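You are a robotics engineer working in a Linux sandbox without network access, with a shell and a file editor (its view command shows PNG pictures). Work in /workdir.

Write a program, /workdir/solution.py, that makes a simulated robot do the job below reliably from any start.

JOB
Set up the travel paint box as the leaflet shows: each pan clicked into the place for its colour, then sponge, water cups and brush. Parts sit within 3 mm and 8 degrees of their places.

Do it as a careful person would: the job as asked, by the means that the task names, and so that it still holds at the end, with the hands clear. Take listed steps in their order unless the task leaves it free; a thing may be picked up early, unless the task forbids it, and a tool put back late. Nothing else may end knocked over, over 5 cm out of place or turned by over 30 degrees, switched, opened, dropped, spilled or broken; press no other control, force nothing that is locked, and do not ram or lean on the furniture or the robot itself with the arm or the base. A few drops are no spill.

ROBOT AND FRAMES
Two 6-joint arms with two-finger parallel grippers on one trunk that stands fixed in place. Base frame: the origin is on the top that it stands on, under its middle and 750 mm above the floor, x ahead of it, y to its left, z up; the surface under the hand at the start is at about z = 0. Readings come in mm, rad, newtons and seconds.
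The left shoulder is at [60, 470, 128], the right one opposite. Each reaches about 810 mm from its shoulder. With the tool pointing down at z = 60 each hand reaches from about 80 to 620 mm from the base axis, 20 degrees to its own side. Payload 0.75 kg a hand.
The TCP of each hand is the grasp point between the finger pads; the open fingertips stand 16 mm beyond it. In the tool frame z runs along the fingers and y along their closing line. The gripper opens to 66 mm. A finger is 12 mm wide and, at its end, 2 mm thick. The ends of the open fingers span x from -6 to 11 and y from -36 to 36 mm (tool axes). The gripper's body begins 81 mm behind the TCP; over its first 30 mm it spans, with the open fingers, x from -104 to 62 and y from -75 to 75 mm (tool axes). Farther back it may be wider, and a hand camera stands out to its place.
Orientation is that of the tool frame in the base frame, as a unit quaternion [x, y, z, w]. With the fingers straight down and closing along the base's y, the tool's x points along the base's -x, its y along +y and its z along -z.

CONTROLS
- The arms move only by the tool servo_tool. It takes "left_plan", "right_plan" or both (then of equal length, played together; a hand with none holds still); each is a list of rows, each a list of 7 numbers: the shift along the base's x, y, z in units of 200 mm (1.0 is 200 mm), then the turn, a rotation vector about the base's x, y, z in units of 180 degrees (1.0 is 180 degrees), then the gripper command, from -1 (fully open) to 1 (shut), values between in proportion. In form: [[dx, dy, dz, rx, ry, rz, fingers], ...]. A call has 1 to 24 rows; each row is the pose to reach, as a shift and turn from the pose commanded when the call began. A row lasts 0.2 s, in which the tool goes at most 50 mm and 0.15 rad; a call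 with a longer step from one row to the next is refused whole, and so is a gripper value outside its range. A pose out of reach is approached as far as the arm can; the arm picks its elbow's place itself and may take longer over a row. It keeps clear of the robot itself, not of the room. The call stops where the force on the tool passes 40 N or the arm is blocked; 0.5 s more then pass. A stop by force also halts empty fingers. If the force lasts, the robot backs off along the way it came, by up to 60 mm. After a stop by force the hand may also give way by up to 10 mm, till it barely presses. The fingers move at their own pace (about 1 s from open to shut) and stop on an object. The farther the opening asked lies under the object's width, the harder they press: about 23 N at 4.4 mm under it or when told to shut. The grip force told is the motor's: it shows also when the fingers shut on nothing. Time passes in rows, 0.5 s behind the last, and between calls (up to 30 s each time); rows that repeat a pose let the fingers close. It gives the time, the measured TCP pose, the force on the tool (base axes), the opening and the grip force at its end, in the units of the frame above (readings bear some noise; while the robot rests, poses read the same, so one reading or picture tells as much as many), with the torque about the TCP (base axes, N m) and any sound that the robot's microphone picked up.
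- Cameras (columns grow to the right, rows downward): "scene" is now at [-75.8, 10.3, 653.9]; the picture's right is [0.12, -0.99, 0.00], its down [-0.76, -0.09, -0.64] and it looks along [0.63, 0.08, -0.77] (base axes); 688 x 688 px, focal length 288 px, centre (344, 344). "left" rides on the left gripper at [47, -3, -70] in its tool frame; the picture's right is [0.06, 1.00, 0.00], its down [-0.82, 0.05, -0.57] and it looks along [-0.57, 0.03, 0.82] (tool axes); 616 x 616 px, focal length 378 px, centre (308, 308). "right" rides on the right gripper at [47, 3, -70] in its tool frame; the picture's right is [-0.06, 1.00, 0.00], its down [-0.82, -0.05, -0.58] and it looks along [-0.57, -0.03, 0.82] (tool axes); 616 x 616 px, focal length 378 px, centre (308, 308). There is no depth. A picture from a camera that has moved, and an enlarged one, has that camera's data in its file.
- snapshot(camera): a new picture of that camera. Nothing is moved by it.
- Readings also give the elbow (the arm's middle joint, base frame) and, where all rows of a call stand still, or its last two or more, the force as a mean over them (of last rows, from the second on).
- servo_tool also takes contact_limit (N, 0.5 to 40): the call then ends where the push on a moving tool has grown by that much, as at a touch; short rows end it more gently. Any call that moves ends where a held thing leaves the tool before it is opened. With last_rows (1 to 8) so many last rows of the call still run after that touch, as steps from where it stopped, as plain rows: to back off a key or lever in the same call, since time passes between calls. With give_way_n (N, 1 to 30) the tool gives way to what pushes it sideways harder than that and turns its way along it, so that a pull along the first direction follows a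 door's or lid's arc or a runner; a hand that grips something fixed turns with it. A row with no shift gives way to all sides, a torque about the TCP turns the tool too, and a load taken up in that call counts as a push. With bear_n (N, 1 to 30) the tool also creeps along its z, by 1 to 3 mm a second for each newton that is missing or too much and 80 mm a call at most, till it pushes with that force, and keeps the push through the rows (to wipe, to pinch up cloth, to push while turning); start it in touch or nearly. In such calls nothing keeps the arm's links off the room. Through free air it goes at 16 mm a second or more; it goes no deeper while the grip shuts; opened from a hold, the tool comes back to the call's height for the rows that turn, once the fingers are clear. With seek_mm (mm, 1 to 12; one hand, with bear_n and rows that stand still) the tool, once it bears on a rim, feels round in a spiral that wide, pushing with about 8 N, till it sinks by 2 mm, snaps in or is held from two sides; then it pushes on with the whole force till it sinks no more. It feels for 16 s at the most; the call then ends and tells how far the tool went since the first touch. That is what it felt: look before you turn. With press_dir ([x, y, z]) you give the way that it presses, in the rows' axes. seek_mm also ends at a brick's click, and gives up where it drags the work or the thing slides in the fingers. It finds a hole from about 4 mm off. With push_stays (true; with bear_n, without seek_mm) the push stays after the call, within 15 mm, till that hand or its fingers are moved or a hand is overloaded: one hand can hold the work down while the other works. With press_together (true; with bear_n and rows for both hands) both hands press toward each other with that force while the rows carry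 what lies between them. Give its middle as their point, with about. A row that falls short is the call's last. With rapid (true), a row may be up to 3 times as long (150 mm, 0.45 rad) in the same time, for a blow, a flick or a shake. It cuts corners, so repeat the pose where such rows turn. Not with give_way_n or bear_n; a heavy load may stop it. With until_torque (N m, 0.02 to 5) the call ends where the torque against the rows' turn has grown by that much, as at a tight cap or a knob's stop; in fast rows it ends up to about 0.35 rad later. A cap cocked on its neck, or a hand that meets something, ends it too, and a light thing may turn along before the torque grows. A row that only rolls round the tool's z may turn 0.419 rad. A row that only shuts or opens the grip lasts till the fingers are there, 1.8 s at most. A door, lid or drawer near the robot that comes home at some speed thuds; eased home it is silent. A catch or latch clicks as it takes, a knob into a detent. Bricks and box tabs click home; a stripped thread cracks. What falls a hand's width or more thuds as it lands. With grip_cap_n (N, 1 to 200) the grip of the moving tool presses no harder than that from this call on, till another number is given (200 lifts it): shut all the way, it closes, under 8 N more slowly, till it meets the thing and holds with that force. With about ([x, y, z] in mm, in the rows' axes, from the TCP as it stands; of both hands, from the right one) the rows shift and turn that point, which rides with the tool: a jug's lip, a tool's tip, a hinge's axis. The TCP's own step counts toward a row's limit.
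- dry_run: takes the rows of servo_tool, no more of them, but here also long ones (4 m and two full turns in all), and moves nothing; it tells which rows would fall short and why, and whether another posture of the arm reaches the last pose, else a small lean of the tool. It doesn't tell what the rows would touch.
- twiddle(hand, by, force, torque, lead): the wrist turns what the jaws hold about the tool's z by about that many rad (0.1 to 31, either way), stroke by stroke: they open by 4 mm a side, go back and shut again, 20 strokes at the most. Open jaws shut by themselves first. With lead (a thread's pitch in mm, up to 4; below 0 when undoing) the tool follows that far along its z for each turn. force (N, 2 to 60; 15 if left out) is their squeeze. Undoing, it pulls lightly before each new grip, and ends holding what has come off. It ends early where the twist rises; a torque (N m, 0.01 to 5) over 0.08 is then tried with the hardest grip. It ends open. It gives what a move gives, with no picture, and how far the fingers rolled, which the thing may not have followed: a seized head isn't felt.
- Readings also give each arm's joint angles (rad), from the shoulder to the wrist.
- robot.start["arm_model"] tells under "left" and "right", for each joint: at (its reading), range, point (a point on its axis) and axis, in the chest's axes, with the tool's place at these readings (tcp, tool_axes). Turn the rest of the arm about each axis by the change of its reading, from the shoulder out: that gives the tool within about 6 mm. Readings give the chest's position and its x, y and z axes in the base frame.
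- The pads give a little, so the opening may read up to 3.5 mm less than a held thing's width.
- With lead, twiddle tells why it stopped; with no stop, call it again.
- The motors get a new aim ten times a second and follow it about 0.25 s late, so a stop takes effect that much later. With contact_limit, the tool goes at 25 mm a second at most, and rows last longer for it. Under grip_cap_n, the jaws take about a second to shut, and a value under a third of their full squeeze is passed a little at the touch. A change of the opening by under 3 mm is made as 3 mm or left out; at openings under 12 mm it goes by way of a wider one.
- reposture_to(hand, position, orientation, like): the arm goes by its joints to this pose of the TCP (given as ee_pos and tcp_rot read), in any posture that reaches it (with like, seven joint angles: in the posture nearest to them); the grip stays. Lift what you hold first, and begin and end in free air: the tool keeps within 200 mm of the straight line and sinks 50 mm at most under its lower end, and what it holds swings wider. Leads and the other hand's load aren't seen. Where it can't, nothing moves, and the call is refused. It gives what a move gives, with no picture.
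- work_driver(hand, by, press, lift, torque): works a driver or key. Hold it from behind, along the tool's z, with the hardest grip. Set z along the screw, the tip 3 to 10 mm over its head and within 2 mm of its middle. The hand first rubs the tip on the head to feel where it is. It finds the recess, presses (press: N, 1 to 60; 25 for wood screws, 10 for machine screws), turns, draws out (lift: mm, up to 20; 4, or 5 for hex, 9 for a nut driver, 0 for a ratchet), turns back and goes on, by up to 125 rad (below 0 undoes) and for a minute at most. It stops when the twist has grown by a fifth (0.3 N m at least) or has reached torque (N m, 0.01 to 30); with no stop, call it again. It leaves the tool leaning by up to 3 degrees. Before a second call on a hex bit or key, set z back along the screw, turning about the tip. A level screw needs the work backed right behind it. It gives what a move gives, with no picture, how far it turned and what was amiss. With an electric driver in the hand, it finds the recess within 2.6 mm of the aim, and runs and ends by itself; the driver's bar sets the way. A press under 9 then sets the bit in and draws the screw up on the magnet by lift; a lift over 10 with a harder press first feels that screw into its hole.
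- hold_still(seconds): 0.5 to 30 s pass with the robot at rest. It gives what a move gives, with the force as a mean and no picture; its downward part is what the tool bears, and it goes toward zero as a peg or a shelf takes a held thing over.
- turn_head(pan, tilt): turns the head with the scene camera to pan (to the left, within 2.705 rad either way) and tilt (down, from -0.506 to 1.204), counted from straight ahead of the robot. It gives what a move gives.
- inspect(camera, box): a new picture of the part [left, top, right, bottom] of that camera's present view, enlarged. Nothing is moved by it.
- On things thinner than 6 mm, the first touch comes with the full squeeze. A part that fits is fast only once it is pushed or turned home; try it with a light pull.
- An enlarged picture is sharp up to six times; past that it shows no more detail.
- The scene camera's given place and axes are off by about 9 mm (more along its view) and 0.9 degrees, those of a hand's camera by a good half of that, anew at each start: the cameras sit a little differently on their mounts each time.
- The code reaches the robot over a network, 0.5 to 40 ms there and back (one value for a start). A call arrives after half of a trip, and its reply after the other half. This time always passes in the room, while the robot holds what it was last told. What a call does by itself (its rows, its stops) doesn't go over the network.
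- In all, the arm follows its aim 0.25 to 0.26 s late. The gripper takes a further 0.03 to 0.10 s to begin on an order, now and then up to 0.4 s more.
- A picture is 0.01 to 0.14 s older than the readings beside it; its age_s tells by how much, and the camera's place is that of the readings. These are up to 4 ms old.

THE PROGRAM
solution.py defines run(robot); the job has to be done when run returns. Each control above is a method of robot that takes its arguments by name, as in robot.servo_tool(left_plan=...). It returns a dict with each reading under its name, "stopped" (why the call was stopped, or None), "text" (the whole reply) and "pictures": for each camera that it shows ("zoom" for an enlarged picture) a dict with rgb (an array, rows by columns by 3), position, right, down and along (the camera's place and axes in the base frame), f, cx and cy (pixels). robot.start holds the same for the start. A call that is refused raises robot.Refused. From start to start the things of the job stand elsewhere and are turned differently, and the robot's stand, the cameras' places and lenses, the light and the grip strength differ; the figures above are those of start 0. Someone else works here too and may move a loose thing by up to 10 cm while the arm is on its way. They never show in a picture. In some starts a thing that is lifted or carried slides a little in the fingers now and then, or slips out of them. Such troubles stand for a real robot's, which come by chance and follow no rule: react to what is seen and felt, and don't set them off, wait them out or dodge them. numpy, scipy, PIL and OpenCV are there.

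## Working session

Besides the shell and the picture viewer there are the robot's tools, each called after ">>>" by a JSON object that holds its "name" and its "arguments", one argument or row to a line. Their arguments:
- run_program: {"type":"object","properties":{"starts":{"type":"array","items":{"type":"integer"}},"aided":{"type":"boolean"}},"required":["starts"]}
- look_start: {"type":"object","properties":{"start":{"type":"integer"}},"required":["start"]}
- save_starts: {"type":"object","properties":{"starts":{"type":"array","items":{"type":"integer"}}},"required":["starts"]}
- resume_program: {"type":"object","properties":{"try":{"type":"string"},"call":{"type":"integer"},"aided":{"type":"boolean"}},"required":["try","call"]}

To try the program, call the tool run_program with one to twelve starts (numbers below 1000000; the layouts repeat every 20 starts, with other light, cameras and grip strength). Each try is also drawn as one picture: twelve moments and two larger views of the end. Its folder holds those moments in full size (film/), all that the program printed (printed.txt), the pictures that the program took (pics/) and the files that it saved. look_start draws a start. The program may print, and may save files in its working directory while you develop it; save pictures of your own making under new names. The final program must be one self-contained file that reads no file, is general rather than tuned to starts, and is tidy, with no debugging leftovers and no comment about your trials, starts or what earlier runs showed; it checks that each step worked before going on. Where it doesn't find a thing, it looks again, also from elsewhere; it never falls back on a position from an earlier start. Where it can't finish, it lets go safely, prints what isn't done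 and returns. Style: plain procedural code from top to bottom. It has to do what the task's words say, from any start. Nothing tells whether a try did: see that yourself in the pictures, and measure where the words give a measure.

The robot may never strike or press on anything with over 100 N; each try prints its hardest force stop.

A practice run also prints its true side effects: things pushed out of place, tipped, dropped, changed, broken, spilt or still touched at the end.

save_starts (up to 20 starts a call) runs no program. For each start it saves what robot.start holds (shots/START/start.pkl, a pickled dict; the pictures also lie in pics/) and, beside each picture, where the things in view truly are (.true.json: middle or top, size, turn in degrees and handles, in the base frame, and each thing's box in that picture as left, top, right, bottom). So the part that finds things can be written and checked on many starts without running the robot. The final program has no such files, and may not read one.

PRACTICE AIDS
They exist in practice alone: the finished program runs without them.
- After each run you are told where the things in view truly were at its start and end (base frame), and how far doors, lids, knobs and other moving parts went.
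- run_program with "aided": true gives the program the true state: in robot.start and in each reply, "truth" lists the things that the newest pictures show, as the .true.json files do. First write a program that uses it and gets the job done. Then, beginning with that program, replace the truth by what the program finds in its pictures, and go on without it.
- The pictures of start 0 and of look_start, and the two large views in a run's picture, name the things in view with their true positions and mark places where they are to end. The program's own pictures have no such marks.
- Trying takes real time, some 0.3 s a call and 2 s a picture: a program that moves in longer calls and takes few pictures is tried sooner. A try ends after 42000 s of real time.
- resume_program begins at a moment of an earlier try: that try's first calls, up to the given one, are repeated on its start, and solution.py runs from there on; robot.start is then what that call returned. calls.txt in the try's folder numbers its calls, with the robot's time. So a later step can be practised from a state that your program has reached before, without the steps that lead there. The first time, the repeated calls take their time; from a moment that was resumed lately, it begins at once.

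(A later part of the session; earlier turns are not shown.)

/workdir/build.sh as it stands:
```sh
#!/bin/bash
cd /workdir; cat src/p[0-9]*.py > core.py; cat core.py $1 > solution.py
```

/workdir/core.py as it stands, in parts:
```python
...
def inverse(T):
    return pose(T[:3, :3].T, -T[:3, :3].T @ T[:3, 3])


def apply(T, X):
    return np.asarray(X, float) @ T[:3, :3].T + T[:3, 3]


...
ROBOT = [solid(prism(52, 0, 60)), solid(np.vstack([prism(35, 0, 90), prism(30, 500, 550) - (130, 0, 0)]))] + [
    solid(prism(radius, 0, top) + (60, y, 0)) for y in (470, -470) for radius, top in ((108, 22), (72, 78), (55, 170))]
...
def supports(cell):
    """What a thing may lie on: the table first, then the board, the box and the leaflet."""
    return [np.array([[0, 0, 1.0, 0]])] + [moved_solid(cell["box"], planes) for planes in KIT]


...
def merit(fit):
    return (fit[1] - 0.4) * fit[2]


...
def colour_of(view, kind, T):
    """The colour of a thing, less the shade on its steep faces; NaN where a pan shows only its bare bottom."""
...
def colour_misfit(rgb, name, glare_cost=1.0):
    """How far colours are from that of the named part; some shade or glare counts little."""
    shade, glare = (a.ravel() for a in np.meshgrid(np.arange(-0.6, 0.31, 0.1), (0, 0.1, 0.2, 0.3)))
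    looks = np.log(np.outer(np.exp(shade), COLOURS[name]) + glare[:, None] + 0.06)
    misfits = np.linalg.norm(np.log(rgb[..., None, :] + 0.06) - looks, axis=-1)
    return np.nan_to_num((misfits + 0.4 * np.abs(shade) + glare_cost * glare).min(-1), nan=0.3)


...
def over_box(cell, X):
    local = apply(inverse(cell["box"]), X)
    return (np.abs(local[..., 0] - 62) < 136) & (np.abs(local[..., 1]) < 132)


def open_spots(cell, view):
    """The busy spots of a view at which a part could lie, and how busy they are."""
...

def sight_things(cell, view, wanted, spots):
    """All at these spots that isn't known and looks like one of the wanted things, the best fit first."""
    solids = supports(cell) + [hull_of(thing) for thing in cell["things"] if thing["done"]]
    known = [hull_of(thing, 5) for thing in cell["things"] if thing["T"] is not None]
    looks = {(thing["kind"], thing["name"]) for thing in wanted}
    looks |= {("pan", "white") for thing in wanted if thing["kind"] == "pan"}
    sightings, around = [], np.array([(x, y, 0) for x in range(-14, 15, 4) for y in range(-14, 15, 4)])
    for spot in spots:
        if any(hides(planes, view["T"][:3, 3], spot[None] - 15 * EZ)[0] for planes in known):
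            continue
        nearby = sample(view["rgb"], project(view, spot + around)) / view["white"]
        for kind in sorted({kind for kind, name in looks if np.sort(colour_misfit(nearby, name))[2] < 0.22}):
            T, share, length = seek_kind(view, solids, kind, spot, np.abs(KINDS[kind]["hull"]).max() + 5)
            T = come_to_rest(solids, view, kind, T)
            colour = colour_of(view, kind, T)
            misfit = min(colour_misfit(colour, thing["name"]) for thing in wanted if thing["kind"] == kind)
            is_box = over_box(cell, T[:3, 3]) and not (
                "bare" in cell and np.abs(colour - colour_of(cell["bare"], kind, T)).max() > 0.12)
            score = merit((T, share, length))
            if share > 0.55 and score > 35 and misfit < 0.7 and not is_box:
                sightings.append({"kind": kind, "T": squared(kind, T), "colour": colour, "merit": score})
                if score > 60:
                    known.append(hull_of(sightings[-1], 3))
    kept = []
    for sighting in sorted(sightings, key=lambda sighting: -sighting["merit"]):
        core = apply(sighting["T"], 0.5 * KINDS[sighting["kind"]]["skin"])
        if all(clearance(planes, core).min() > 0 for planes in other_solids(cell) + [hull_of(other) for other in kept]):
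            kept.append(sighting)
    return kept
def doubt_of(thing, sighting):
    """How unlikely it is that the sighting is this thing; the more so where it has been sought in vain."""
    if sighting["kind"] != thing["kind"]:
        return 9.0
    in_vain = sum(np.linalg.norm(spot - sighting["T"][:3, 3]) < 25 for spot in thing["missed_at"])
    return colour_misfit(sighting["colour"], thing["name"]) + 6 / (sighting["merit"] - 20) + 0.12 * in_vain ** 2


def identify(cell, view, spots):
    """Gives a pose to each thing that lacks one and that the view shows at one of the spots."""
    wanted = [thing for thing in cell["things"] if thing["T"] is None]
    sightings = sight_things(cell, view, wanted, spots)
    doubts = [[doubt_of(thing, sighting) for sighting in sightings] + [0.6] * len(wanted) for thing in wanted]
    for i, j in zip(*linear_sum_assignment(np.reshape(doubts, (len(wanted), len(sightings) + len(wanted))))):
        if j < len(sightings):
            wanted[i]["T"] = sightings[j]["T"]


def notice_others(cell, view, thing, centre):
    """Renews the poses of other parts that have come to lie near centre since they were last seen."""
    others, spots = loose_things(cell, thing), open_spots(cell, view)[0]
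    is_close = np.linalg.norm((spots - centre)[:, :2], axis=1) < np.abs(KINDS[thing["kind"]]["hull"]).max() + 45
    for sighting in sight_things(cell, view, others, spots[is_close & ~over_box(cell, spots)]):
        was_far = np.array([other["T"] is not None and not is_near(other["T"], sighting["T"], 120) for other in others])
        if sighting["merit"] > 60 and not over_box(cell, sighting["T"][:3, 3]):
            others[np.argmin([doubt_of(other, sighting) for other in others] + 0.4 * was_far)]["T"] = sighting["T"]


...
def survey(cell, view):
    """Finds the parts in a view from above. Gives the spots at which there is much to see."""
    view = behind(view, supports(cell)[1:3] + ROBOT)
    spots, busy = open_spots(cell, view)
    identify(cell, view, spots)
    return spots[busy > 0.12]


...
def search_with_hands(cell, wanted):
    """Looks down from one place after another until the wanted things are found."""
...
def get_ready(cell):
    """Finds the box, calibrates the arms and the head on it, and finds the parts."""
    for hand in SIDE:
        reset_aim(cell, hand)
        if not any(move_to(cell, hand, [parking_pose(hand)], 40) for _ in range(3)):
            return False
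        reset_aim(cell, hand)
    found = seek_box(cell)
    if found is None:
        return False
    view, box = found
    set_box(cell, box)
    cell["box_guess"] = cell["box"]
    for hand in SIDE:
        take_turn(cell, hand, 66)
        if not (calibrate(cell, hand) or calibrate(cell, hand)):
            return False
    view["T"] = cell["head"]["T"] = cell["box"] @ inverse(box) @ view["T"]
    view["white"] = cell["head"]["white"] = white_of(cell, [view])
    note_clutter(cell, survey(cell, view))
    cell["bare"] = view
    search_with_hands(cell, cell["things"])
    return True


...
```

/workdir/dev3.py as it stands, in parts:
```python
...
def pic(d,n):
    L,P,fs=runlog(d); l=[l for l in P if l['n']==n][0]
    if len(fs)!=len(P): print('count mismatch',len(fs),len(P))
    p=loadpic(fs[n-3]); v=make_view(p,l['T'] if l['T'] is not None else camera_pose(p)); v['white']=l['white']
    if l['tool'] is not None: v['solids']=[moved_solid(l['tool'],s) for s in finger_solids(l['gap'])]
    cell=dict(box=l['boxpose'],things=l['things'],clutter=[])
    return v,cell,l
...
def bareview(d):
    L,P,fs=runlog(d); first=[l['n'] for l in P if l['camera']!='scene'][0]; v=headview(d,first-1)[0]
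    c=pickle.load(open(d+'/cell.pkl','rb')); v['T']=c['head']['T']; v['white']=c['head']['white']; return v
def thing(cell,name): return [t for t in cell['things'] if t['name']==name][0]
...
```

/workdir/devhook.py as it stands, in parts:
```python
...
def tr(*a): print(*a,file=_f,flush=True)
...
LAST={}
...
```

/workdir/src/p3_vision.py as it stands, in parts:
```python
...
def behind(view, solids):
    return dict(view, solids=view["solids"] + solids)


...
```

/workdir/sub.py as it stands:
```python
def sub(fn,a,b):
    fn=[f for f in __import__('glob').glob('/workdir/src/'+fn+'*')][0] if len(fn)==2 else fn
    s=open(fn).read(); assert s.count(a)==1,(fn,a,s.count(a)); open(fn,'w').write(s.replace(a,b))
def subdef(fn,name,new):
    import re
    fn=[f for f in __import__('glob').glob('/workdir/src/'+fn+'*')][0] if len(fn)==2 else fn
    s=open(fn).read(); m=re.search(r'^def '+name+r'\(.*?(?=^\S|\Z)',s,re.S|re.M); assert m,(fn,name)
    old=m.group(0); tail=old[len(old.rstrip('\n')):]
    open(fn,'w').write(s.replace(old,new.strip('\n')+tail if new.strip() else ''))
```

```bash
cd /workdir && export OMP_NUM_THREADS=1 OPENBLAS_NUM_THREADS=1 && cp -r src src_v8 && python - <<'E'
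from sub import *
sub('p7','''            is_box = over_box(cell, T[:3, 3]) and not (
                "bare" in cell and np.abs(colour - colour_of(cell["bare"], kind, T)).max() > 0.12)
            score = merit((T, share, length))
            if share > 0.55 and score > 35 and misfit < 0.7 and not is_box:
''','''            score = merit((T, share, length))
            if share > 0.55 and score > 35 and misfit < 0.7 and not may_be_box(cell, kind, T, colour):
''')
sub('p7','''def sight_things(''','''def may_be_box(cell, kind, T, colour):
    """Whether what seems a thing at T may be just ribs: its colour is as in the empty box, or the box's plain grey."""
    has_changed = "bare" in cell and np.abs(colour - colour_of(cell["bare"], kind, T)).max() > 0.12
    is_plain = np.ptp(colour) < 0.04 and 0.72 < colour[0] < 1.1
    return over_box(cell, T[:3, 3]) and (is_plain or not has_changed)


def sight_things(''')
sub('p9','''    cell["bare"] = view
    search_with_hands(cell, cell["things"])
''','''    search_with_hands(cell, cell["things"])
    cell["bare"] = view
''')
E
./build.sh devhook.py; awk 'length>120' core.py
cat > t_w4.py <<'E'
from dev3 import *
import time
for d in ('runs/046_start603','runs/046_start611'):
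    v,cell,l=pic(d,32); cell['bare']=bareview(d); t=time.time()
    survey(cell,v); T=thing(cell,'white')['T']; print(d,None if T is None else T[:3,3],time.time()-t)
E
timeout 300 python t_w4.py
```

```text
runs/046_start603 [315.57 153.53  23.9 ] 22.24453043937683
runs/046_start611 [271.57 186.89  27.4 ] 23.96786618232727
```

```bash
cd /workdir && export OMP_NUM_THREADS=1 OPENBLAS_NUM_THREADS=1 && cat > t_w4.py <<'E'
from dev3 import *
import time,core
_m=core.may_be_box
def m(cell,kind,T,colour):
    r=_m(cell,kind,T,colour); print('   ',apply(inverse(cell['box']),T[:3,3]),'tilt %.0f'%np.degrees(np.arccos(T[2,2])),colour,colour_of(cell['bare'],kind,T),r); return r
core.may_be_box=m
for d in ('runs/046_start603','runs/046_start611'):
    v,cell,l=pic(d,32); cell['bare']=bareview(d); t=time.time()
    view=behind(v, supports(cell)[1:3]+ROBOT); spots,busy=open_spots(cell,view)
    for s in sight_things(cell,view,[thing(cell,'white')],spots): print(d,s['T'][:3,3],s['colour'],s['merit'],doubt_of(thing(cell,'white'),s))
E
timeout 300 python t_w4.py
```

```text
    [-28.89  -4.45   6.17] tilt 0 [0.76 0.76 0.75] [0.91 0.91 0.92] True
    [-28.14 -48.8    9.86] tilt 91 [0.8 0.8 0.8] [0.81 0.8  0.81] True
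    [-28.91  -4.41   6.31] tilt 0 [0.76 0.76 0.75] [0.91 0.91 0.92] True
    [23.04 60.88  6.1 ] tilt 0 [0.71 0.72 0.71] [0.97 0.97 0.97] False
    [-28.24 -26.78   6.34] tilt 1 [0.79 0.8  0.79] [0.99 0.99 0.99] True
    [-28.87  39.03   6.2 ] tilt 0 [0.75 0.76 0.76] [0.92 0.93 0.94] True
    [-28.81  39.01   5.79] tilt 0 [0.75 0.76 0.76] [0.97 0.98 0.97] True
    [ 23.04 -48.38   8.49] tilt 13 [0.72 0.74 0.75] [0.92 0.91 0.92] True
    [-28.63 -48.56   8.28] tilt 13 [0.78 0.78 0.77] [0.92 0.93 0.93] True
    [-27.38  60.97   6.03] tilt 179 [nan nan nan] [1.52 1.51 1.53] True
    [-27.95  39.02   5.79] tilt 179 [nan nan nan] [1.51 1.51 1.52] True
    [23.01 60.88  6.15] tilt 0 [0.71 0.72 0.71] [0.97 0.97 0.97] False
    [20.49 -2.97 12.68] tilt 1 [0.75 0.75 0.76] [0.88 0.87 0.88] True
    [24.87 60.9   5.76] tilt 180 [nan nan nan] [1.4  1.39 1.39] True
    [-28.32 -46.62   6.19] tilt 179 [0.78 0.77 0.79] [1.44 1.45 1.45] True
    [-29.19 -26.56   7.62] tilt 8 [0.78 0.79 0.77] [1.01 1.01 1.01] True
    [20.44 -2.99 12.64] tilt 1 [0.75 0.75 0.76] [0.9  0.9  0.91] True
    [ 22.95 -26.82   6.22] tilt 1 [0.8  0.8  0.79] [0.96 0.96 0.97] True
    [-27.42  39.02   5.81] tilt 179 [nan nan nan] [1.53 1.52 1.53] True
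    [24.75 38.97  6.08] tilt 180 [nan nan nan] [1.49 1.49 1.49] True
    [ 23.05 -26.89   5.9 ] tilt 1 [0.79 0.8  0.79] [0.96 0.96 0.96] True
    [23.12 60.89  5.9 ] tilt 0 [0.71 0.72 0.72] [0.97 0.97 0.97] False
    [ 22.47 -47.45  10.75] tilt 19 [0.76 0.76 0.76] [0.94 0.94 0.95] True
    [ 21.34 -46.34  10.81] tilt 1 [0.76 0.76 0.75] [0.81 0.83 0.86] True
    [-28.87  60.97   5.93] tilt 0 [0.75 0.75 0.74] [0.99 1.   1.  ] True
runs/046_start603 [315.57 153.53  23.9 ] [0.71 0.72 0.72] 52.880118435420115 0.44967253770661453
    [-29.28  -4.2    5.83] tilt 0 [0.84 0.84 0.84] [0.98 0.98 0.99] True
    [-28.39 -48.35   9.89] tilt 91 [0.84 0.84 0.85] [0.84 0.84 0.85] True
    [-25.85  93.76   9.3 ] tilt 0 [0.64 0.64 0.64] [0.79 0.79 0.8 ] False
    [-28.8   18.31   6.87] tilt 2 [0.83 0.83 0.83] [1.02 1.02 1.02] True
    [-28.44 -48.39   9.96] tilt 91 [0.84 0.84 0.84] [0.84 0.85 0.85] True
    [-27.57  39.45   6.06] tilt 179 [nan nan nan] [1.52 1.53 1.54] True
    [24.78 39.42  5.82] tilt 180 [nan nan nan] [1.44 1.46 1.45] True
    [-27.61  61.5    6.25] tilt 180 [nan nan nan] [1.52 1.53 1.53] True
    [22.79 61.41  6.29] tilt 1 [0.82 0.82 0.83] [0.99 1.   1.  ] True
    [20.07 -2.34 13.43] tilt 1 [0.82 0.83 0.83] [0.88 0.89 0.89] True
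    [24.72 -4.24  5.97] tilt 179 [nan nan nan] [1.25 1.27 1.29] True
    [ 22.89 -47.92   8.69] tilt 13 [0.85 0.86 0.86] [0.92 0.93 0.93] True
    [24.78 39.42  5.83] tilt 180 [nan nan nan] [1.44 1.46 1.45] True
    [-29.38  -4.05   6.43] tilt 0 [0.84 0.84 0.84] [0.94 0.95 0.95] True
    [24.76 61.43  5.78] tilt 180 [nan nan nan] [1.43 1.44 1.44] True
    [21.62 -3.08 11.97] tilt 148 [nan nan nan] [1.16 1.17 1.17] True
    [-29.59 -24.14   6.27] tilt 179 [nan nan nan] [1.43 1.43 1.44] True
    [-29.43 -26.11   7.8 ] tilt 8 [0.85 0.85 0.85] [0.99 0.99 0.99] True
    [-27.61  39.47   6.45] tilt 180 [nan nan nan] [1.52 1.52 1.53] True
    [22.8  39.44  6.42] tilt 1 [0.84 0.85 0.85] [0.94 0.95 0.95] True
    [-27.59  39.46   6.24] tilt 179 [nan nan nan] [1.52 1.52 1.54] True
    [19.94 -2.27 13.72] tilt 1 [0.82 0.83 0.83] [0.88 0.89 0.89] True
    [ 21.63 -24.42   5.74] tilt 180 [nan nan nan] [1.4  1.42 1.43] True
    [-25.86  93.74   9.4 ] tilt 0 [0.64 0.64 0.64] [0.79 0.8  0.8 ] False
    [22.76 61.41  6.41] tilt 1 [0.82 0.82 0.83] [0.99 1.   1.  ] True
    [ 23.66 -48.76   0.45] tilt 180 [0.99 1.   1.01] [0.92 0.93 0.97] True
    [ 22.04 -46.85   4.94] tilt 180 [1.07 1.07 1.08] [1.06 1.07 1.06] True
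    [198.15 -53.09   6.39] tilt 115 [nan nan nan] [0.52 0.46 0.34] False
    [-29.33  61.52   5.85] tilt 180 [nan nan nan] [1.44 1.45 1.46] True
runs/046_start611 [271.57 186.89  27.4 ] [0.64 0.64 0.64] 43.67478837831785 0.5567009653202338
runs/046_start611 [496.19  41.    24.39] [nan nan nan] 41.985841716065416 0.5729029016712924
```

```bash
cd /workdir && export OMP_NUM_THREADS=1 OPENBLAS_NUM_THREADS=1 && cp src_v8/p7* src/ && python - <<'E'
from sub import *
subdef('p7','doubt_of','''
def doubt_of(cell, thing, sighting):
    """How unlikely it is that the sighting is this thing; the more so where it has been sought in vain.

    The ribs round an empty place look much like the white pan, but lack its warm tint."""
    colour, centre = sighting["colour"], sighting["T"][:3, 3]
    is_ribs = thing["name"] == "white" and over_box(cell, centre) and colour[0] < min(1.15, 1.04 * colour[2])
    if sighting["kind"] != thing["kind"] or is_ribs:
        return 9.0
    in_vain = sum(np.linalg.norm(spot - centre) < 25 for spot in thing["missed_at"])
    return colour_misfit(colour, thing["name"]) + 6 / (sighting["merit"] - 20) + 0.12 * in_vain ** 2
''')
sub('p7','[[doubt_of(thing, sighting) for','[[doubt_of(cell, thing, sighting) for')
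sub('p7','''            others[np.argmin([doubt_of(other, sighting) for other in others] + 0.4 * was_far)]["T"] = sighting["T"]
''','''            doubts = [doubt_of(cell, other, sighting) for other in others]
            others[np.argmin(doubts + 0.4 * was_far)]["T"] = sighting["T"]
''')
E
./build.sh devhook.py; awk 'length>120' core.py; diff -r src src_v8
cat > t_w4.py <<'E'
from dev3 import *
import time,core
for d in ('runs/046_start603','runs/046_start611'):
    v,cell,l=pic(d,32); cell['bare']=bareview(d); t=time.time()
    view=behind(v, supports(cell)[1:3]+ROBOT); spots,busy=open_spots(cell,view)
    for s in sight_things(cell,view,[thing(cell,'white')],spots): print(d,s['T'][:3,3],s['colour'],s['merit'],doubt_of(cell,thing(cell,'white'),s))
E
timeout 300 python t_w4.py
```

```text
diff -r src/p7_seeing.py src_v8/p7_seeing.py
165,171c165,167
< def doubt_of(cell, thing, sighting):
<     """How unlikely it is that the sighting is this thing; the more so where it has been sought in vain.
< 
<     The ribs round an empty place look much like the white pan, but lack its warm tint."""
<     colour, centre = sighting["colour"], sighting["T"][:3, 3]
<     is_ribs = thing["name"] == "white" and over_box(cell, centre) and colour[0] < min(1.15, 1.04 * colour[2])
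<     if sighting["kind"] != thing["kind"] or is_ribs:
---
> def doubt_of(thing, sighting):
>     """How unlikely it is that the sighting is this thing; the more so where it has been sought in vain."""
>     if sighting["kind"] != thing["kind"]:
173,174c169,170
<     in_vain = sum(np.linalg.norm(spot - centre) < 25 for spot in thing["missed_at"])
<     return colour_misfit(colour, thing["name"]) + 6 / (sighting["merit"] - 20) + 0.12 * in_vain ** 2
---
>     in_vain = sum(np.linalg.norm(spot - sighting["T"][:3, 3]) < 25 for spot in thing["missed_at"])
>     return colour_misfit(sighting["colour"], thing["name"]) + 6 / (sighting["merit"] - 20) + 0.12 * in_vain ** 2
181c177
<     doubts = [[doubt_of(cell, thing, sighting) for sighting in sightings] + [0.6] * len(wanted) for thing in wanted]
---
>     doubts = [[doubt_of(thing, sighting) for sighting in sightings] + [0.6] * len(wanted) for thing in wanted]
194,195c190
<             doubts = [doubt_of(cell, other, sighting) for other in others]
<             others[np.argmin(doubts + 0.4 * was_far)]["T"] = sighting["T"]
---
>             others[np.argmin([doubt_of(other, sighting) for other in others] + 0.4 * was_far)]["T"] = sighting["T"]
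diff -r src/p9_task.py src_v8/p9_task.py
546d545
<     search_with_hands(cell, cell["things"])
547a547
>     search_with_hands(cell, cell["things"])
runs/046_start603 [313.3   89.65  30.68] [0.75 0.75 0.76] 57.6805932215912 9.0
runs/046_start603 [316.09  44.26  26.49] [0.72 0.74 0.75] 52.99489747771907 9.0
runs/046_start603 [315.57 153.53  23.9 ] [0.71 0.72 0.72] 52.880118435420115 9.0
runs/046_start603 [263.58 153.32  23.93] [0.75 0.75 0.74] 44.38925453292475 9.0
runs/046_start603 [263.76 131.36  23.79] [0.75 0.76 0.76] 43.756611838312104 9.0
runs/046_start603 [263.9   87.95  24.31] [0.76 0.76 0.75] 42.81931447493194 9.0
runs/046_start603 [264.73  45.74  24.19] [0.78 0.77 0.79] 41.7678756274269 9.0
runs/046_start603 [263.75  65.79  25.62] [0.78 0.79 0.77] 41.394148551376865 9.0
runs/046_start603 [315.99  65.75  23.9 ] [0.79 0.8  0.79] 39.0239671587585 9.0
runs/046_start611 [320.32 154.76  24.41] [0.82 0.82 0.83] 47.492511117843904 9.0
runs/046_start611 [268.55  88.93  23.83] [0.84 0.84 0.84] 46.293062742269036 9.0
runs/046_start611 [271.57 186.89  27.4 ] [0.64 0.64 0.64] 43.67478837831785 9.0
runs/046_start611 [496.19  41.    24.39] [nan nan nan] 41.985841716065416 0.5729029016712924
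runs/046_start611 [268.5   67.02  25.8 ] [0.85 0.85 0.85] 40.8462178938433 9.0
runs/046_start611 [268.95 111.45  24.87] [0.83 0.83 0.83] 35.314607878249845 9.0
```

>>> {"name": "run_program", "arguments": {
  "starts": [603,611]
}}

```text
start 603: the program ran to its end; ended at 1023 s after 503 calls; force stops 0; side effects: none; picture: runs/047_start603/film.png
truly, at the start (base frame, mm): firm sponge block middle [427.0, 371.0, 23.0], turned -112.0 degrees; small water cup middle [393.0, -164.0, 27.0], turned -127.0 degrees; small water cup middle [157.0, -140.0, 17.0], turned 88.0 degrees; short travel brush middle [466.0, -122.0, 28.0], turned -90.0 degrees; white full pan middle [548.0, -150.0, 19.0], turned -114.0 degrees; yellow full pan middle [229.0, 279.0, 19.0], turned -90.0 degrees; orange full pan middle [268.0, -184.0, 19.0], turned -153.0 degrees; red full pan middle [340.0, 413.0, 6.0], turned 79.0 degrees; pink full pan middle [327.0, 294.0, 19.0], turned -125.0 degrees; purple full pan middle [171.0, 21.0, 10.0], turned 76.0 degrees; blue full pan middle [468.0, 230.0, 19.0], turned 175.0 degrees; teal full pan middle [208.0, -30.0, 19.0], turned 5.0 degrees; green full pan middle [204.0, -87.0, 19.0], turned -118.0 degrees; brown full pan middle [375.0, 268.0, 19.0], turned -6.0 degrees; grey full pan middle [208.0, 406.0, 16.0], turned 23.0 degrees; black full pan middle [305.0, -85.0, 19.0], turned -141.0 degrees
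truly, at the end (base frame, mm): firm sponge block middle [294.0, 186.0, 25.0], turned -90.0 degrees; small water cup middle [320.0, -1.0, 30.0], turned -119.0 degrees; small water cup middle [266.0, -1.0, 30.0], turned -129.0 degrees; short travel brush middle [293.0, 94.0, 30.0], turned -90.0 degrees; white full pan middle [320.0, 152.0, 21.0], turned -90.0 degrees; yellow full pan middle [320.0, 130.0, 21.0], turned -90.0 degrees; orange full pan middle [320.0, 107.0, 21.0], turned 90.0 degrees; red full pan middle [320.0, 84.0, 21.0], turned -90.0 degrees; pink full pan middle [320.0, 61.0, 21.0], turned 90.0 degrees; purple full pan middle [320.0, 38.0, 21.0], turned 90.0 degrees; blue full pan middle [266.0, 153.0, 21.0], turned -90.0 degrees; teal full pan middle [266.0, 130.0, 21.0], turned -91.0 degrees; green full pan middle [266.0, 107.0, 21.0], turned 89.0 degrees; brown full pan middle [266.0, 84.0, 21.0], turned 90.0 degrees; grey full pan middle [266.0, 61.0, 21.0], turned 90.0 degrees; black full pan middle [266.0, 39.0, 21.0], turned -90.0 degrees
The paint box is set up.
calls 499 real 1023 cpu 163

start 611: the program ran to its end; ended at 987 s after 484 calls; force stops 0; side effects: none; picture: runs/047_start611/film.png
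truly, at the start (base frame, mm): firm sponge block middle [465.0, 263.0, 23.0], turned -40.0 degrees; small water cup middle [353.0, -77.0, 27.0], turned 71.0 degrees; small water cup middle [419.0, -146.0, 27.0], turned -14.0 degrees; short travel brush middle [466.0, -122.0, 28.0], turned -90.0 degrees; white full pan middle [503.0, -167.0, 19.0], turned -70.0 degrees; yellow full pan middle [208.0, 295.0, 19.0], turned -133.0 degrees; orange full pan middle [207.0, -203.0, 19.0], turned -103.0 degrees; red full pan middle [266.0, 372.0, 19.0], turned 2.0 degrees; pink full pan middle [170.0, 374.0, 10.0], turned 32.0 degrees; purple full pan middle [194.0, -90.0, 19.0], turned -81.0 degrees; blue full pan middle [461.0, 345.0, 19.0], turned 5.0 degrees; teal full pan middle [275.0, -137.0, 19.0], turned 85.0 degrees; green full pan middle [318.0, -202.0, 19.0], turned 178.0 degrees; brown full pan middle [410.0, 412.0, 6.0], turned 80.0 degrees; grey full pan middle [417.0, 330.0, 19.0], turned -178.0 degrees; black full pan middle [433.0, -232.0, 12.0], turned 0.0 degrees
truly, at the end (base frame, mm): firm sponge block middle [291.0, 186.0, 25.0], turned 90.0 degrees; small water cup middle [318.0, -2.0, 30.0], turned 69.0 degrees; small water cup middle [264.0, -2.0, 30.0], turned 75.0 degrees; short travel brush middle [291.0, 92.0, 30.0], turned -90.0 degrees; white full pan middle [318.0, 152.0, 21.0], turned -90.0 degrees; yellow full pan middle [318.0, 129.0, 21.0], turned -90.0 degrees; orange full pan middle [318.0, 107.0, 21.0], turned 90.0 degrees; red full pan middle [318.0, 84.0, 21.0], turned 90.0 degrees; pink full pan middle [318.0, 61.0, 21.0], turned 90.0 degrees; purple full pan middle [318.0, 38.0, 21.0], turned 90.0 degrees; blue full pan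 middle [264.0, 152.0, 21.0], turned 90.0 degrees; teal full pan middle [264.0, 130.0, 21.0], turned -90.0 degrees; green full pan middle [264.0, 107.0, 21.0], turned 90.0 degrees; brown full pan middle [264.0, 84.0, 21.0], turned -90.0 degrees; grey full pan middle [264.0, 61.0, 21.0], turned 90.0 degrees; black full pan middle [264.0, 38.0, 21.0], turned 90.0 degrees
The paint box is set up.
calls 474 real 962 cpu 117
```

```bash
cd /workdir && export OMP_NUM_THREADS=1 OPENBLAS_NUM_THREADS=1 && python summ.py 047; grep -h -E "^identify|^ready" runs/047*/trace.txt | cut -c1-100; ./build.sh ""; cmp core.py solution.py && grep -c "DEV" solution.py; awk 'length>120' solution.py; wc solution.py; grep -n -E "open\(|pickle|truth|print\(|import " solution.py; python -m pyflakes solution.py 2>/dev/null; cat src/p1*.py src/p4*.py src/p5*.py
```

```text
===== runs/047_start603 The paint box is set up. | calls 499 real 1023 cpu 163
   purple True picks=3 lowers=4 pics ['32']
   white True picks=2 pickfail=1 lowers=3 notthere=1 search=1 pics ['63']
   grey True picks=2 lowers=3 pics ['96']
   front cup True picks=2 lowers=3 pics ['126']
===== runs/047_start611 The paint box is set up. | calls 474 real 962 cpu 117
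   pink True picks=3 lowers=4 pics ['47']
   white True picks=2 lowers=3 pics ['63']
   brush True picks=1 lowers=2 unseated=1 pics ['119']
identify pic 31 missing [] cpu 24
ready True cpu 67 real 162
identify pic 74 missing [] cpu 38
identify pic 31 missing [] cpu 21
ready True cpu 64 real 160
0
 1894 12800 92035 solution.py
11:import cv2
12:import numpy as np
13:from scipy.ndimage import gaussian_filter1d
14:from scipy.optimize import least_squares, linear_sum_assignment
15:from scipy.sparse import csr_matrix
16:from scipy.spatial import ConvexHull
17:from scipy.spatial.transform import Rotation
1894:    print("Not done: " + ", ".join(missing) if missing else "The paint box is set up.")
"""Sets up the travel paint box: the twelve pans, then the sponge, the water cups and the brush.

The robot finds the box, calibrates its arms and cameras on it, and finds the parts by their edges and
colours. Each part is taken to its place, by way of a free spot where it must be turned over or change
hands, and is then looked at; a pan is also pressed until it is heard to click, the sponge patted down.

Lengths are in mm. A pose is a 4 x 4 matrix in the base frame unless another is named. The dict "cell"
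holds what is known of the robot and the things on the table.
"""

import cv2
import numpy as np
from scipy.ndimage import gaussian_filter1d
from scipy.optimize import least_squares, linear_sum_assignment
from scipy.sparse import csr_matrix
from scipy.spatial import ConvexHull
from scipy.spatial.transform import Rotation

SIDE = {"left": 1, "right": -1}
EX, EY, EZ = np.eye(3)
DOWN = np.diag([-1.0, 1.0, -1.0])


# ---------------------------------------------------------------- geometry

def turn(vector):
    return Rotation.from_rotvec(np.asarray(vector, float)).as_matrix()


def turn_vector(R):
    return Rotation.from_matrix(R).as_rotvec()


def pose(R=None, p=(0, 0, 0)):
    T = np.eye(4)
    T[:3, 3] = p
    if R is not None:
        T[:3, :3] = R
    return T


def inverse(T):
    return pose(T[:3, :3].T, -T[:3, :3].T @ T[:3, 3])


def apply(T, X):
    return np.asarray(X, float) @ T[:3, :3].T + T[:3, 3]


def shifted(T, d):
    return T + pose(p=d) - np.eye(4)


def nudged(T, x):
    """T shifted by x[:3] and turned about its own origin by x[3:]."""
    return pose(turn(x[3:]) @ T[:3, :3], T[:3, 3] + x[:3])


def difference(A, B):
    """The shift and turn that take pose B to pose A."""
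    return np.r_[A[:3, 3] - B[:3, 3], turn_vector(A[:3, :3] @ B[:3, :3].T)]


def is_near(A, B, mm, rad=np.inf):
    d = difference(A, B)
    return np.linalg.norm(d[:3]) < mm and np.linalg.norm(d[3:]) < rad


def unit(v):
    return v / (np.linalg.norm(v, axis=-1, keepdims=True) + 1e-12)


def corners(low, high):
    return np.array([(x, y, z) for x in (low[0], high[0]) for y in (low[1], high[1])
                     for z in (low[2], high[2])], float)


def spins(count):
    return [turn(a * EZ) for a in np.arange(count) * 2 * np.pi / count]


def prism(radius, low, high, sides=12):
    return np.array([R @ (radius, 0, z) for R in spins(sides) for z in (low, high)])


def solid(points):
    """The convex hull of points as planes: inside is where all are negative."""
    return np.unique(ConvexHull(points).equations.round(6), axis=0)


def moved_solid(T, planes):
    normals = planes[:, :3] @ T[:3, :3].T
    return np.c_[normals, planes[:, 3] - normals @ T[:3, 3]]


def clearance(planes, X):
    """How far the points X are outside a solid, at least; negative inside."""
    return (planes[:, :3] @ X.reshape(-1, 3).T + planes[:, 3:]).max(0).reshape(X.shape[:-1])


def hides(planes, eye, X):
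    """Which of the points X the solid hides from the eye."""
    start = planes[:, :3] @ eye + planes[:, 3]
    rate = (X - eye) @ planes[:, :3].T + 1e-9
    t = -start / rate
    enter = np.where(rate < 0, t, 0).max(1)
    leave = np.where(rate > 0, t, 1).min(1)
    return (np.minimum(leave, 1) - enter) * np.linalg.norm(X - eye, axis=1) > 0.3


# ---------------------------------------------------------------- the arms' kinematics

def forward(hand, q):
    """Tool pose and Jacobian at the six joint angles q."""
    s = SIDE[hand]
    links = ((60, 470 * s, 128), (0, 0, 0), (59.55, 0, 300), (0, 0, 0), (0, 0, 300), (0, 0, 0))
    R, p, axes, points = np.eye(3), np.zeros(3), np.zeros((6, 3)), np.zeros((6, 3))
    for j in range(6):
        p = p + R @ links[j]
        c, n = np.cos(q[j]), np.sin(q[j])
        if j in (1, 2, 4):
            axes[j], R = R[:, 1], R @ ((c, 0, n), (0, 1, 0), (-n, 0, c))
        else:
            axes[j], R = -s * R[:, 2], R @ ((c, s * n, 0), (-s * n, c, 0), (0, 0, 1))
        points[j] = p
    p = p + 199.8 * R[:, 2]
    return pose(R, p), np.hstack([np.cross(axes, p - points), axes]).T


def backward(hand, T):
    """Joint angles (elbow up, wrist bent down) for one or many tool poses T; NaN where out of reach."""
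    s = SIDE[hand]
    x, y, z = np.moveaxis(T[..., :3, 3] - 199.8 * T[..., :3, 2] - (60, 470 * s, 128), -1, 0)
    upper, fore, crook, far = np.hypot(59.55, 300), 300, np.arctan2(59.55, 300), np.sqrt(x ** 2 + y ** 2 + z ** 2)
    far = np.where((far > 60) & (far < upper + fore), far, np.nan)
    lean = np.arctan2(np.hypot(x, y), z) - np.arccos((upper ** 2 + far ** 2 - fore ** 2) / (2 * upper * far))
    bend = np.pi - np.arccos((upper ** 2 + fore ** 2 - far ** 2) / (2 * upper * fore))
    azimuth, pitch = np.arctan2(y, x), lean + bend
    out, side = (np.stack([np.cos(a), np.sin(a), 0 * a], -1) for a in (azimuth, azimuth + np.pi / 2))
    along = np.sin(pitch)[..., None] * out + np.cos(pitch)[..., None] * EZ
    W = np.stack([np.cross(side, along), side, along], -2) @ T[..., :3, :3]
    return np.stack([-s * azimuth, lean - crook, bend + crook, -s * np.arctan2(W[..., 1, 2], W[..., 0, 2]),
                     np.arccos(np.clip(W[..., 2, 2], -1, 1)), -s * np.arctan2(W[..., 2, 1], -W[..., 2, 0])], -1)


# ---------------------------------------------------------------- moving the arms
# "Read" angles are those that the motors tell; true poses are corrected by the calibration.
# The aim is the pose last commanded; the joints trail it by their friction and their load.

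LOWEST = np.array([-3.0, -1.78, 0.45, -3.0, 0.3, -3.0])
HIGHEST = np.array([3.0, 1.18, 3.0, 3.0, 2.15, 3.0])
COMPLIANCE = np.array([7, 4, 4, 12, 9, 60]) / 1000


def read_pose(cell, hand):
    reply = cell["reply"]
    return pose(Rotation.from_quat(reply[hand + "_tcp_rot"]).as_matrix(), reply[hand + "_ee_pos"])


def read_angles(cell, hand):
    """The joint angles, refined by the tool pose, which reads finer than they do."""
    q = np.delete(np.array(cell["reply"][hand + "_joint angles"], float), 2)
    now, J = forward(hand, q)
    weight = np.array([1, 1, 1, 200, 200, 200])
    J = J * weight[:, None]
    return q + np.linalg.solve(J.T @ J + 25 * np.eye(6), J.T @ (difference(read_pose(cell, hand), now) * weight))


def weight_torques(hand, q):
    """The torque (N m) that the arm's own weight puts on each joint."""
    T, J = forward(hand, q)
    torques = -0.9 * (J[2] + np.cross(J[3:].T, -110 * T[:3, 2])[:, 2])
    fore = 0.45 * 300 * np.sin(q[1] + q[2])
    torques[1:3] += fore + 1.2 * (59.55 * np.cos(q[1]) + 300 * np.sin(q[1])), fore
    return torques * 0.00981


def true_pose(cell, hand):
    q, errors = read_angles(cell, hand), cell[hand]["errors"]
    return forward(hand, q + errors[:6] + errors[6:12] * weight_torques(hand, q))[0]


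def angles_for(cell, hand, T):
    """The read angles at which the tool truly has the pose T; None if it can't."""
    q, errors = backward(hand, T), cell[hand]["errors"]
    q = q - errors[:6] - errors[6:12] * weight_torques(hand, q)
    return q if (q > LOWEST).all() and (q < HIGHEST).all() else None


def lag(arm, hand, q):
    """How far the aim must lead the joints, given the ways (+1 or -1) in which they last moved."""
    load = weight_torques(hand, q)[1]
    usual = np.array([0, -3.5 - 2.45 * load, -8, 0, 0, 0]) + arm["ways"] * (4, 12 + 1.1 * abs(load), 9.5, 4, 5, 5)
    return usual / 1000 + (arm["trim"] * [1 + arm["ways"], 1 - arm["ways"]]).sum(0) / 2


def send(cell, control, **arguments):
    """Calls a control and counts the clicks that it hears. Gives the reply, or None if it is refused."""
    try:
        reply = getattr(cell["robot"], control)(**arguments)
    except cell["robot"].Refused:
        return None
    heard = str(reply.get("heard"))
    cell["clicks"] += ("snap" in heard) - ("pop" in heard)
    if "left_ee_pos" in reply:
        cell["reply"] = reply
    return reply


def reset_aim(cell, hand):
    """Goes by the joints to where the tool is, bending the elbow a little if it is stretched. The aim is then known."""
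    q = read_angles(cell, hand)
    q = q + max(LOWEST[2] - q[2], 0) * np.array([0, -0.5, 1, 0, -0.5, 0])
    T = cell[hand]["aim"] = forward(hand, q)[0]
    send(cell, "reposture_to", hand=hand, position=T[:3, 3].tolist(), like=np.insert(q, 2, 0).tolist(),
         orientation=Rotation.from_matrix(T[:3, :3]).as_quat().tolist())


def rows_for(arm, poses):
    return [(difference(T, arm["aim"]) / (200, 200, 200, np.pi, np.pi, np.pi)).tolist() + [arm["grip"]] for T in poses]


def play(cell, hand, aims, hold=0, **options):
    """Runs the aim through these joint angles. Where that is cut short, the hand rises and False is returned."""
    arm = cell[hand]
    poses = []
    for a, b in zip([backward(hand, arm["aim"])] + list(aims), aims):
        step = difference(forward(hand, b)[0], forward(hand, a)[0])
        n = int(max(np.linalg.norm(step[:3]) / 46, np.linalg.norm(step[3:]) / 0.135)) + 1
        poses += [forward(hand, a + (b - a) * (i + 1) / n)[0] for i in range(n)]
    poses += poses[-1:] * hold
    for first in range(0, len(poses), 24):
        part = poses[first:first + 24]
        reply = send(cell, "servo_tool", **{hand + "_plan": rows_for(arm, part)}, **options)
        if reply is None:
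            return False
        arm["aim"] = part[-1]
        if reply["stopped"] or "out of reach" in reply["text"]:
            rise = [shifted(part[-1], z * EZ) for z in (15, 35, 55)]
            send(cell, "servo_tool", **{hand + "_plan": rows_for(arm, rise)})
            reset_aim(cell, hand)
            return False
    return True


def straight(hand, q0, q1, pace):
    """Joint angles that take the tool in a straight line between two postures."""
    A, B = forward(hand, q0)[0], forward(hand, q1)[0]
    n = int(max(np.linalg.norm(B[:3, 3] - A[:3, 3]) / pace, np.abs(q1 - q0).max() * 300 / pace)) + 1
    path = []
    for t in np.arange(1, n + 1) / n:
        between = (1 - t) * q0 + t * q1
        z = unit((1 - t) * A[:3, 2] + t * B[:3, 2])
        x = unit(np.cross(EY, z))
        q = backward(hand, pose(np.c_[x, np.cross(z, x), z], (1 - t) * A[:3, 3] + t * B[:3, 3]))
        path.append(between if np.isnan(q).any() else np.minimum(np.r_[q[:5], between[5]], HIGHEST))
    return path


def follow(cell, hand, path):
    """Takes the joints along a path of read angles, leading each by its lag, which it learns as it goes."""
    arm = cell[hand]
    turning, aims = read_angles(cell, hand), []
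    for q in path:
        moves = np.where((q - turning) * arm["ways"] > 0, True, np.abs(q - turning) > 0.002)
        arm["ways"] = np.where(moves, np.sign(q - turning), arm["ways"])
        turning = np.where(moves, q, turning)
        aims.append(q + lag(arm, hand, q))
    if not play(cell, hand, aims, hold=3):
        return False
    if np.linalg.norm(cell["reply"][hand + "_wrist_force"]) < 4.5:
        miss = np.clip(path[-1] - read_angles(cell, hand), -0.008, 0.008)
        arm["trim"] += 0.15 * miss * [arm["ways"] > 0, arm["ways"] < 0]
    return True


def move_to(cell, hand, poses, pace):
    """Takes the tool in straight lines through these true poses, pace mm a row."""
    stations = [read_angles(cell, hand)] + [angles_for(cell, hand, T) for T in poses]
    if any(q is None for q in stations):
        return False
    return follow(cell, hand, [q for a, b in zip(stations, stations[1:]) for q in straight(hand, a, b, pace)])


def push_down(cell, hand, q, force):
    """Bends the soft joints from the posture q so that the fingertips bear straight down with this force."""
    arm, (T, J) = cell[hand], forward(hand, q)
    torques = -force / 1000 * (J[2] + np.cross(J[3:].T, T[:3, :3] @ TIP)[:, 2])
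    arm["ways"] = np.where(np.abs(torques) > 0.03 * force, np.sign(torques), arm["ways"])
    start, end = backward(hand, arm["aim"]), q + lag(arm, hand, q) + COMPLIANCE * torques
    return play(cell, hand, np.linspace(start, end, 4)[1:], hold=2)


def ease_off(cell, hand):
    """Aims the joints at where they are, so that the hand neither pushes nor sinks once it lets go."""
    arm, q = cell[hand], read_angles(cell, hand)
    arm["ways"] = np.zeros(6)
    play(cell, hand, [q + lag(arm, hand, q)])


def gap_of(cell, hand):
    return cell["reply"][hand + "_finger_gap"]


def set_gap(cell, hand, gap, **options):
    cell[hand]["grip"] = float(np.clip(1 - gap / 33, -1, 1))
    return play(cell, hand, [backward(hand, cell[hand]["aim"])], **options)


# ---------------------------------------------------------------- calibration
# Each arm has 18 errors: joint offsets, joint flex under weight, and its camera's place.

ERROR_SPREAD = np.r_[0.04, 0.04, 0.04, 0.04, 0.04, 0.08, [1e-6, 0.003, 0.003, 0.003, 0.003, 1e-6], 5, 5, 5, [0.012] * 3]


def mount(cell, hand):
    return nudged(cell[hand]["mount"], cell[hand]["errors"][12:])


def take_picture(cell, camera, box=None):
    if box is None:
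        return send(cell, "snapshot", camera=camera)["pictures"][camera]
    return send(cell, "inspect", camera=camera, box=[int(v) for v in box])["pictures"]["zoom"]


def hand_view(cell, hand):
    tool = true_pose(cell, hand)
    fingers = [moved_solid(tool, planes) for planes in finger_solids(gap_of(cell, hand))]
    return dict(make_view(take_picture(cell, hand), tool @ mount(cell, hand), fingers), white=cell[hand]["white"])


def refit_box(view, T, reaches=(4, 3, 2, 1, 1), model=BOX_MODEL):
    return fit_model(view, model, T, reaches, spread=(20, 20, 20, 0.05, 0.05, 0.05))


def find_box(view, guess, radius, wobble, model=BOX_MODEL):
    """The box's pose as this view shows it, or None. As the pockets repeat, it is also tried one pocket further."""
    steps = np.arange(-wobble, wobble + 0.01, 0.05)
    turns = np.array([turn((a, b, c)) @ guess[:3, :3] for a in steps for b in steps for c in steps])
    starts = propose(view, model, turns, guess[:3, 3], radius, 3.5, 6) + [guess]
    T = max((refit_box(view, T, (9, 7, 5, 3, 2, 1), model) for T in starts), key=lambda fit: fit[1])[0]
    fits = [refit_box(view, shifted(T, T[:3, 1] * 23 * k), (7, 5, 3, 2, 1, 1), model) for k in (-1, 0, 1)]
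    T, share, length = max(fits, key=lambda fit: fit[1])
    return T if share > 0.6 and length > 500 else None


def see_fingers(cell, hand, view):
    """The camera's place on the hand as the fingers in its picture tell it, or None."""
    model, given = finger_model(gap_of(cell, hand)), cell[hand]["mount"]
    view = dict(view, T=given, solids=[])
    starts = [given[:3, :3] @ (x, y, z) for x in (-6, 0, 6) for y in (-6, 0, 6) for z in range(-18, 19, 6)]
    fits = [fit_model(view, model, pose(p=start), (8, 6, 4, 2, 1, 0.5, 0.5), pose(), (5, 5, 5, 0.012, 0.012, 0.012))
            for start in starts]
    T, share, _ = max(fits, key=lambda fit: fit[1])
    return inverse(T) @ given if share > 0.85 else None


def solve_errors(cell):
    """Finds the box's place and the arms' errors that explain all sightings of box and fingers."""
    def box_pose(x):
        return pose(turn(x[2] * EZ), (x[0], x[1], RIB_LEVEL))

    def misses(x):
        errors = dict(zip(SIDE, x[3:].reshape(2, 18) * ERROR_SPREAD))
        out = [x[3:]]
        for hand, q, load, box, fingers in cell["sightings"]:
            e = errors[hand]
            camera = nudged(cell[hand]["mount"], e[12:])
            seen = forward(hand, q + e[:6] + e[6:12] * load)[0] @ camera @ box
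            out.append(difference(seen, box_pose(x)) / (0.5, 0.5, 0.7, 0.004, 0.004, 0.003))
            if fingers is not None:
                out.append(difference(camera @ inverse(fingers) @ pose(p=(4, 0, 12)), pose(p=(4, 0, 12)))
                           / (0.3, 0.3, 0.5, 0.012, 0.012, 0.008))
        return np.concatenate(out + [difference(box_pose(x), cell["box_guess"])[[0, 1, 5]] / (10, 10, 0.02)])

    start = np.r_[cell["box"][:2, 3], turn_vector(cell["box"][:3, :3])[2],
                  np.ravel([cell[hand]["errors"] / ERROR_SPREAD for hand in SIDE])]
    x = least_squares(misses, start, loss="soft_l1", f_scale=2, x_scale="jac", max_nfev=12).x
    cell["box"] = box_pose(x)
    for hand, errors in zip(SIDE, x[3:].reshape(2, 18) * ERROR_SPREAD):
        cell[hand]["errors"] = errors


def viewing_pose(cell, hand, target, far, R):
    """The tool pose with the axes R whose camera has the target, so far away, above the fingers."""
    camera = pose(R) @ mount(cell, hand)
    return pose(R, target - camera[:3, 3] - far * unit(camera[:3, 2] - 0.3 * camera[:3, 1]))


def calibration_poses(cell, hand):
    """Tool poses from which the camera sees the box, in postures that differ as much as they can."""
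    random, tools = np.random.default_rng(0), []
    for _ in range(1500):
        R = turn(np.r_[random.uniform(-0.55, 0.55, 2), 0]) @ turn(random.uniform(-np.pi, np.pi) * EZ) @ DOWN
        T = viewing_pose(cell, hand, cell["box"][:3, 3], random.uniform(170, 290), R)
        q = angles_for(cell, hand, T)
        if q is not None and abs(q[5]) < 2.7 and T[2, 3] > 85 and -(T @ mount(cell, hand))[2, 2] > 0.72:
            tools.append(T)
    tools = np.array(tools)
    tools = tools[room_for(fixed_solids(cell), tools, 66) > 40]
    q = backward(hand, tools)
    chosen = [np.argmin(np.abs(q[:, 3]) + np.abs(q[:, 1] + q[:, 2] + q[:, 4] - np.pi))]
    for _ in range(8):
        chosen.append(np.argmax(np.linalg.norm((q[:, None] - q[chosen]) * (3, 3, 2, 1.5, 1.5, 0.5), axis=2).min(1)))
    return tools[sorted(chosen, key=lambda i: q[i, 5])]


def calibrate(cell, hand):
    """Learns the arm's errors, and its camera's white, from pictures of the empty box."""
    shots, earlier = [], cell["sightings"]
    for T in calibration_poses(cell, hand):
        if travel(cell, hand, T):
            view = hand_view(cell, hand)
            shots.append((read_angles(cell, hand), view, see_fingers(cell, hand, view)))
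    for radius, wobble in ((75, 0.2), (20, 0.05), (0, 0)):
        cell["sightings"], errors = list(earlier), cell[hand]["errors"]
        for q, view, fingers in shots:
            load, box = weight_torques(hand, q), cell["box"]
            view["T"] = forward(hand, q + errors[:6] + errors[6:12] * load)[0] @ mount(cell, hand)
            box, share, _ = (find_box(view, box, radius, wobble), 1, 0) if radius else refit_box(view, box)
            if box is not None and share > 0.6:
                cell["sightings"].append((hand, q, load, inverse(view["T"]) @ box, fingers))
        solve_errors(cell)
    cell[hand]["white"] = white_of(cell, [view for _, view, _ in shots])
    return len(cell["sightings"]) - len(earlier) >= 5
```

```bash
cd /workdir && cat devhook.py > /tmp/hook2.py && cat >> /tmp/hook2.py <<'E'
_survey=survey
def survey(cell,view):
    r=_survey(cell,view)
    w=[t for t in cell['things'] if t['name']=='white'][0]
    if view['T'][2,3]>550 and not w['done'] and LAST.setdefault('n',0)<2:
        LAST['n']+=1; tr('   DEV: white discarded',None if w['T'] is None else w['T'][:3,3]); w['T']=None
    tr('   survey: white',None if w['T'] is None else w['T'][:3,3])
    return r
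_get_ready2=get_ready
def get_ready(cell):
    r=_get_ready2(cell)
    [t for t in cell['things'] if t['name']=='white'][0]['T']=None
    return r
E
./build.sh /tmp/hook2.py; tail -5 solution.py
```

```text
_get_ready2=get_ready
def get_ready(cell):
    r=_get_ready2(cell)
    [t for t in cell['things'] if t['name']=='white'][0]['T']=None
    return r
```

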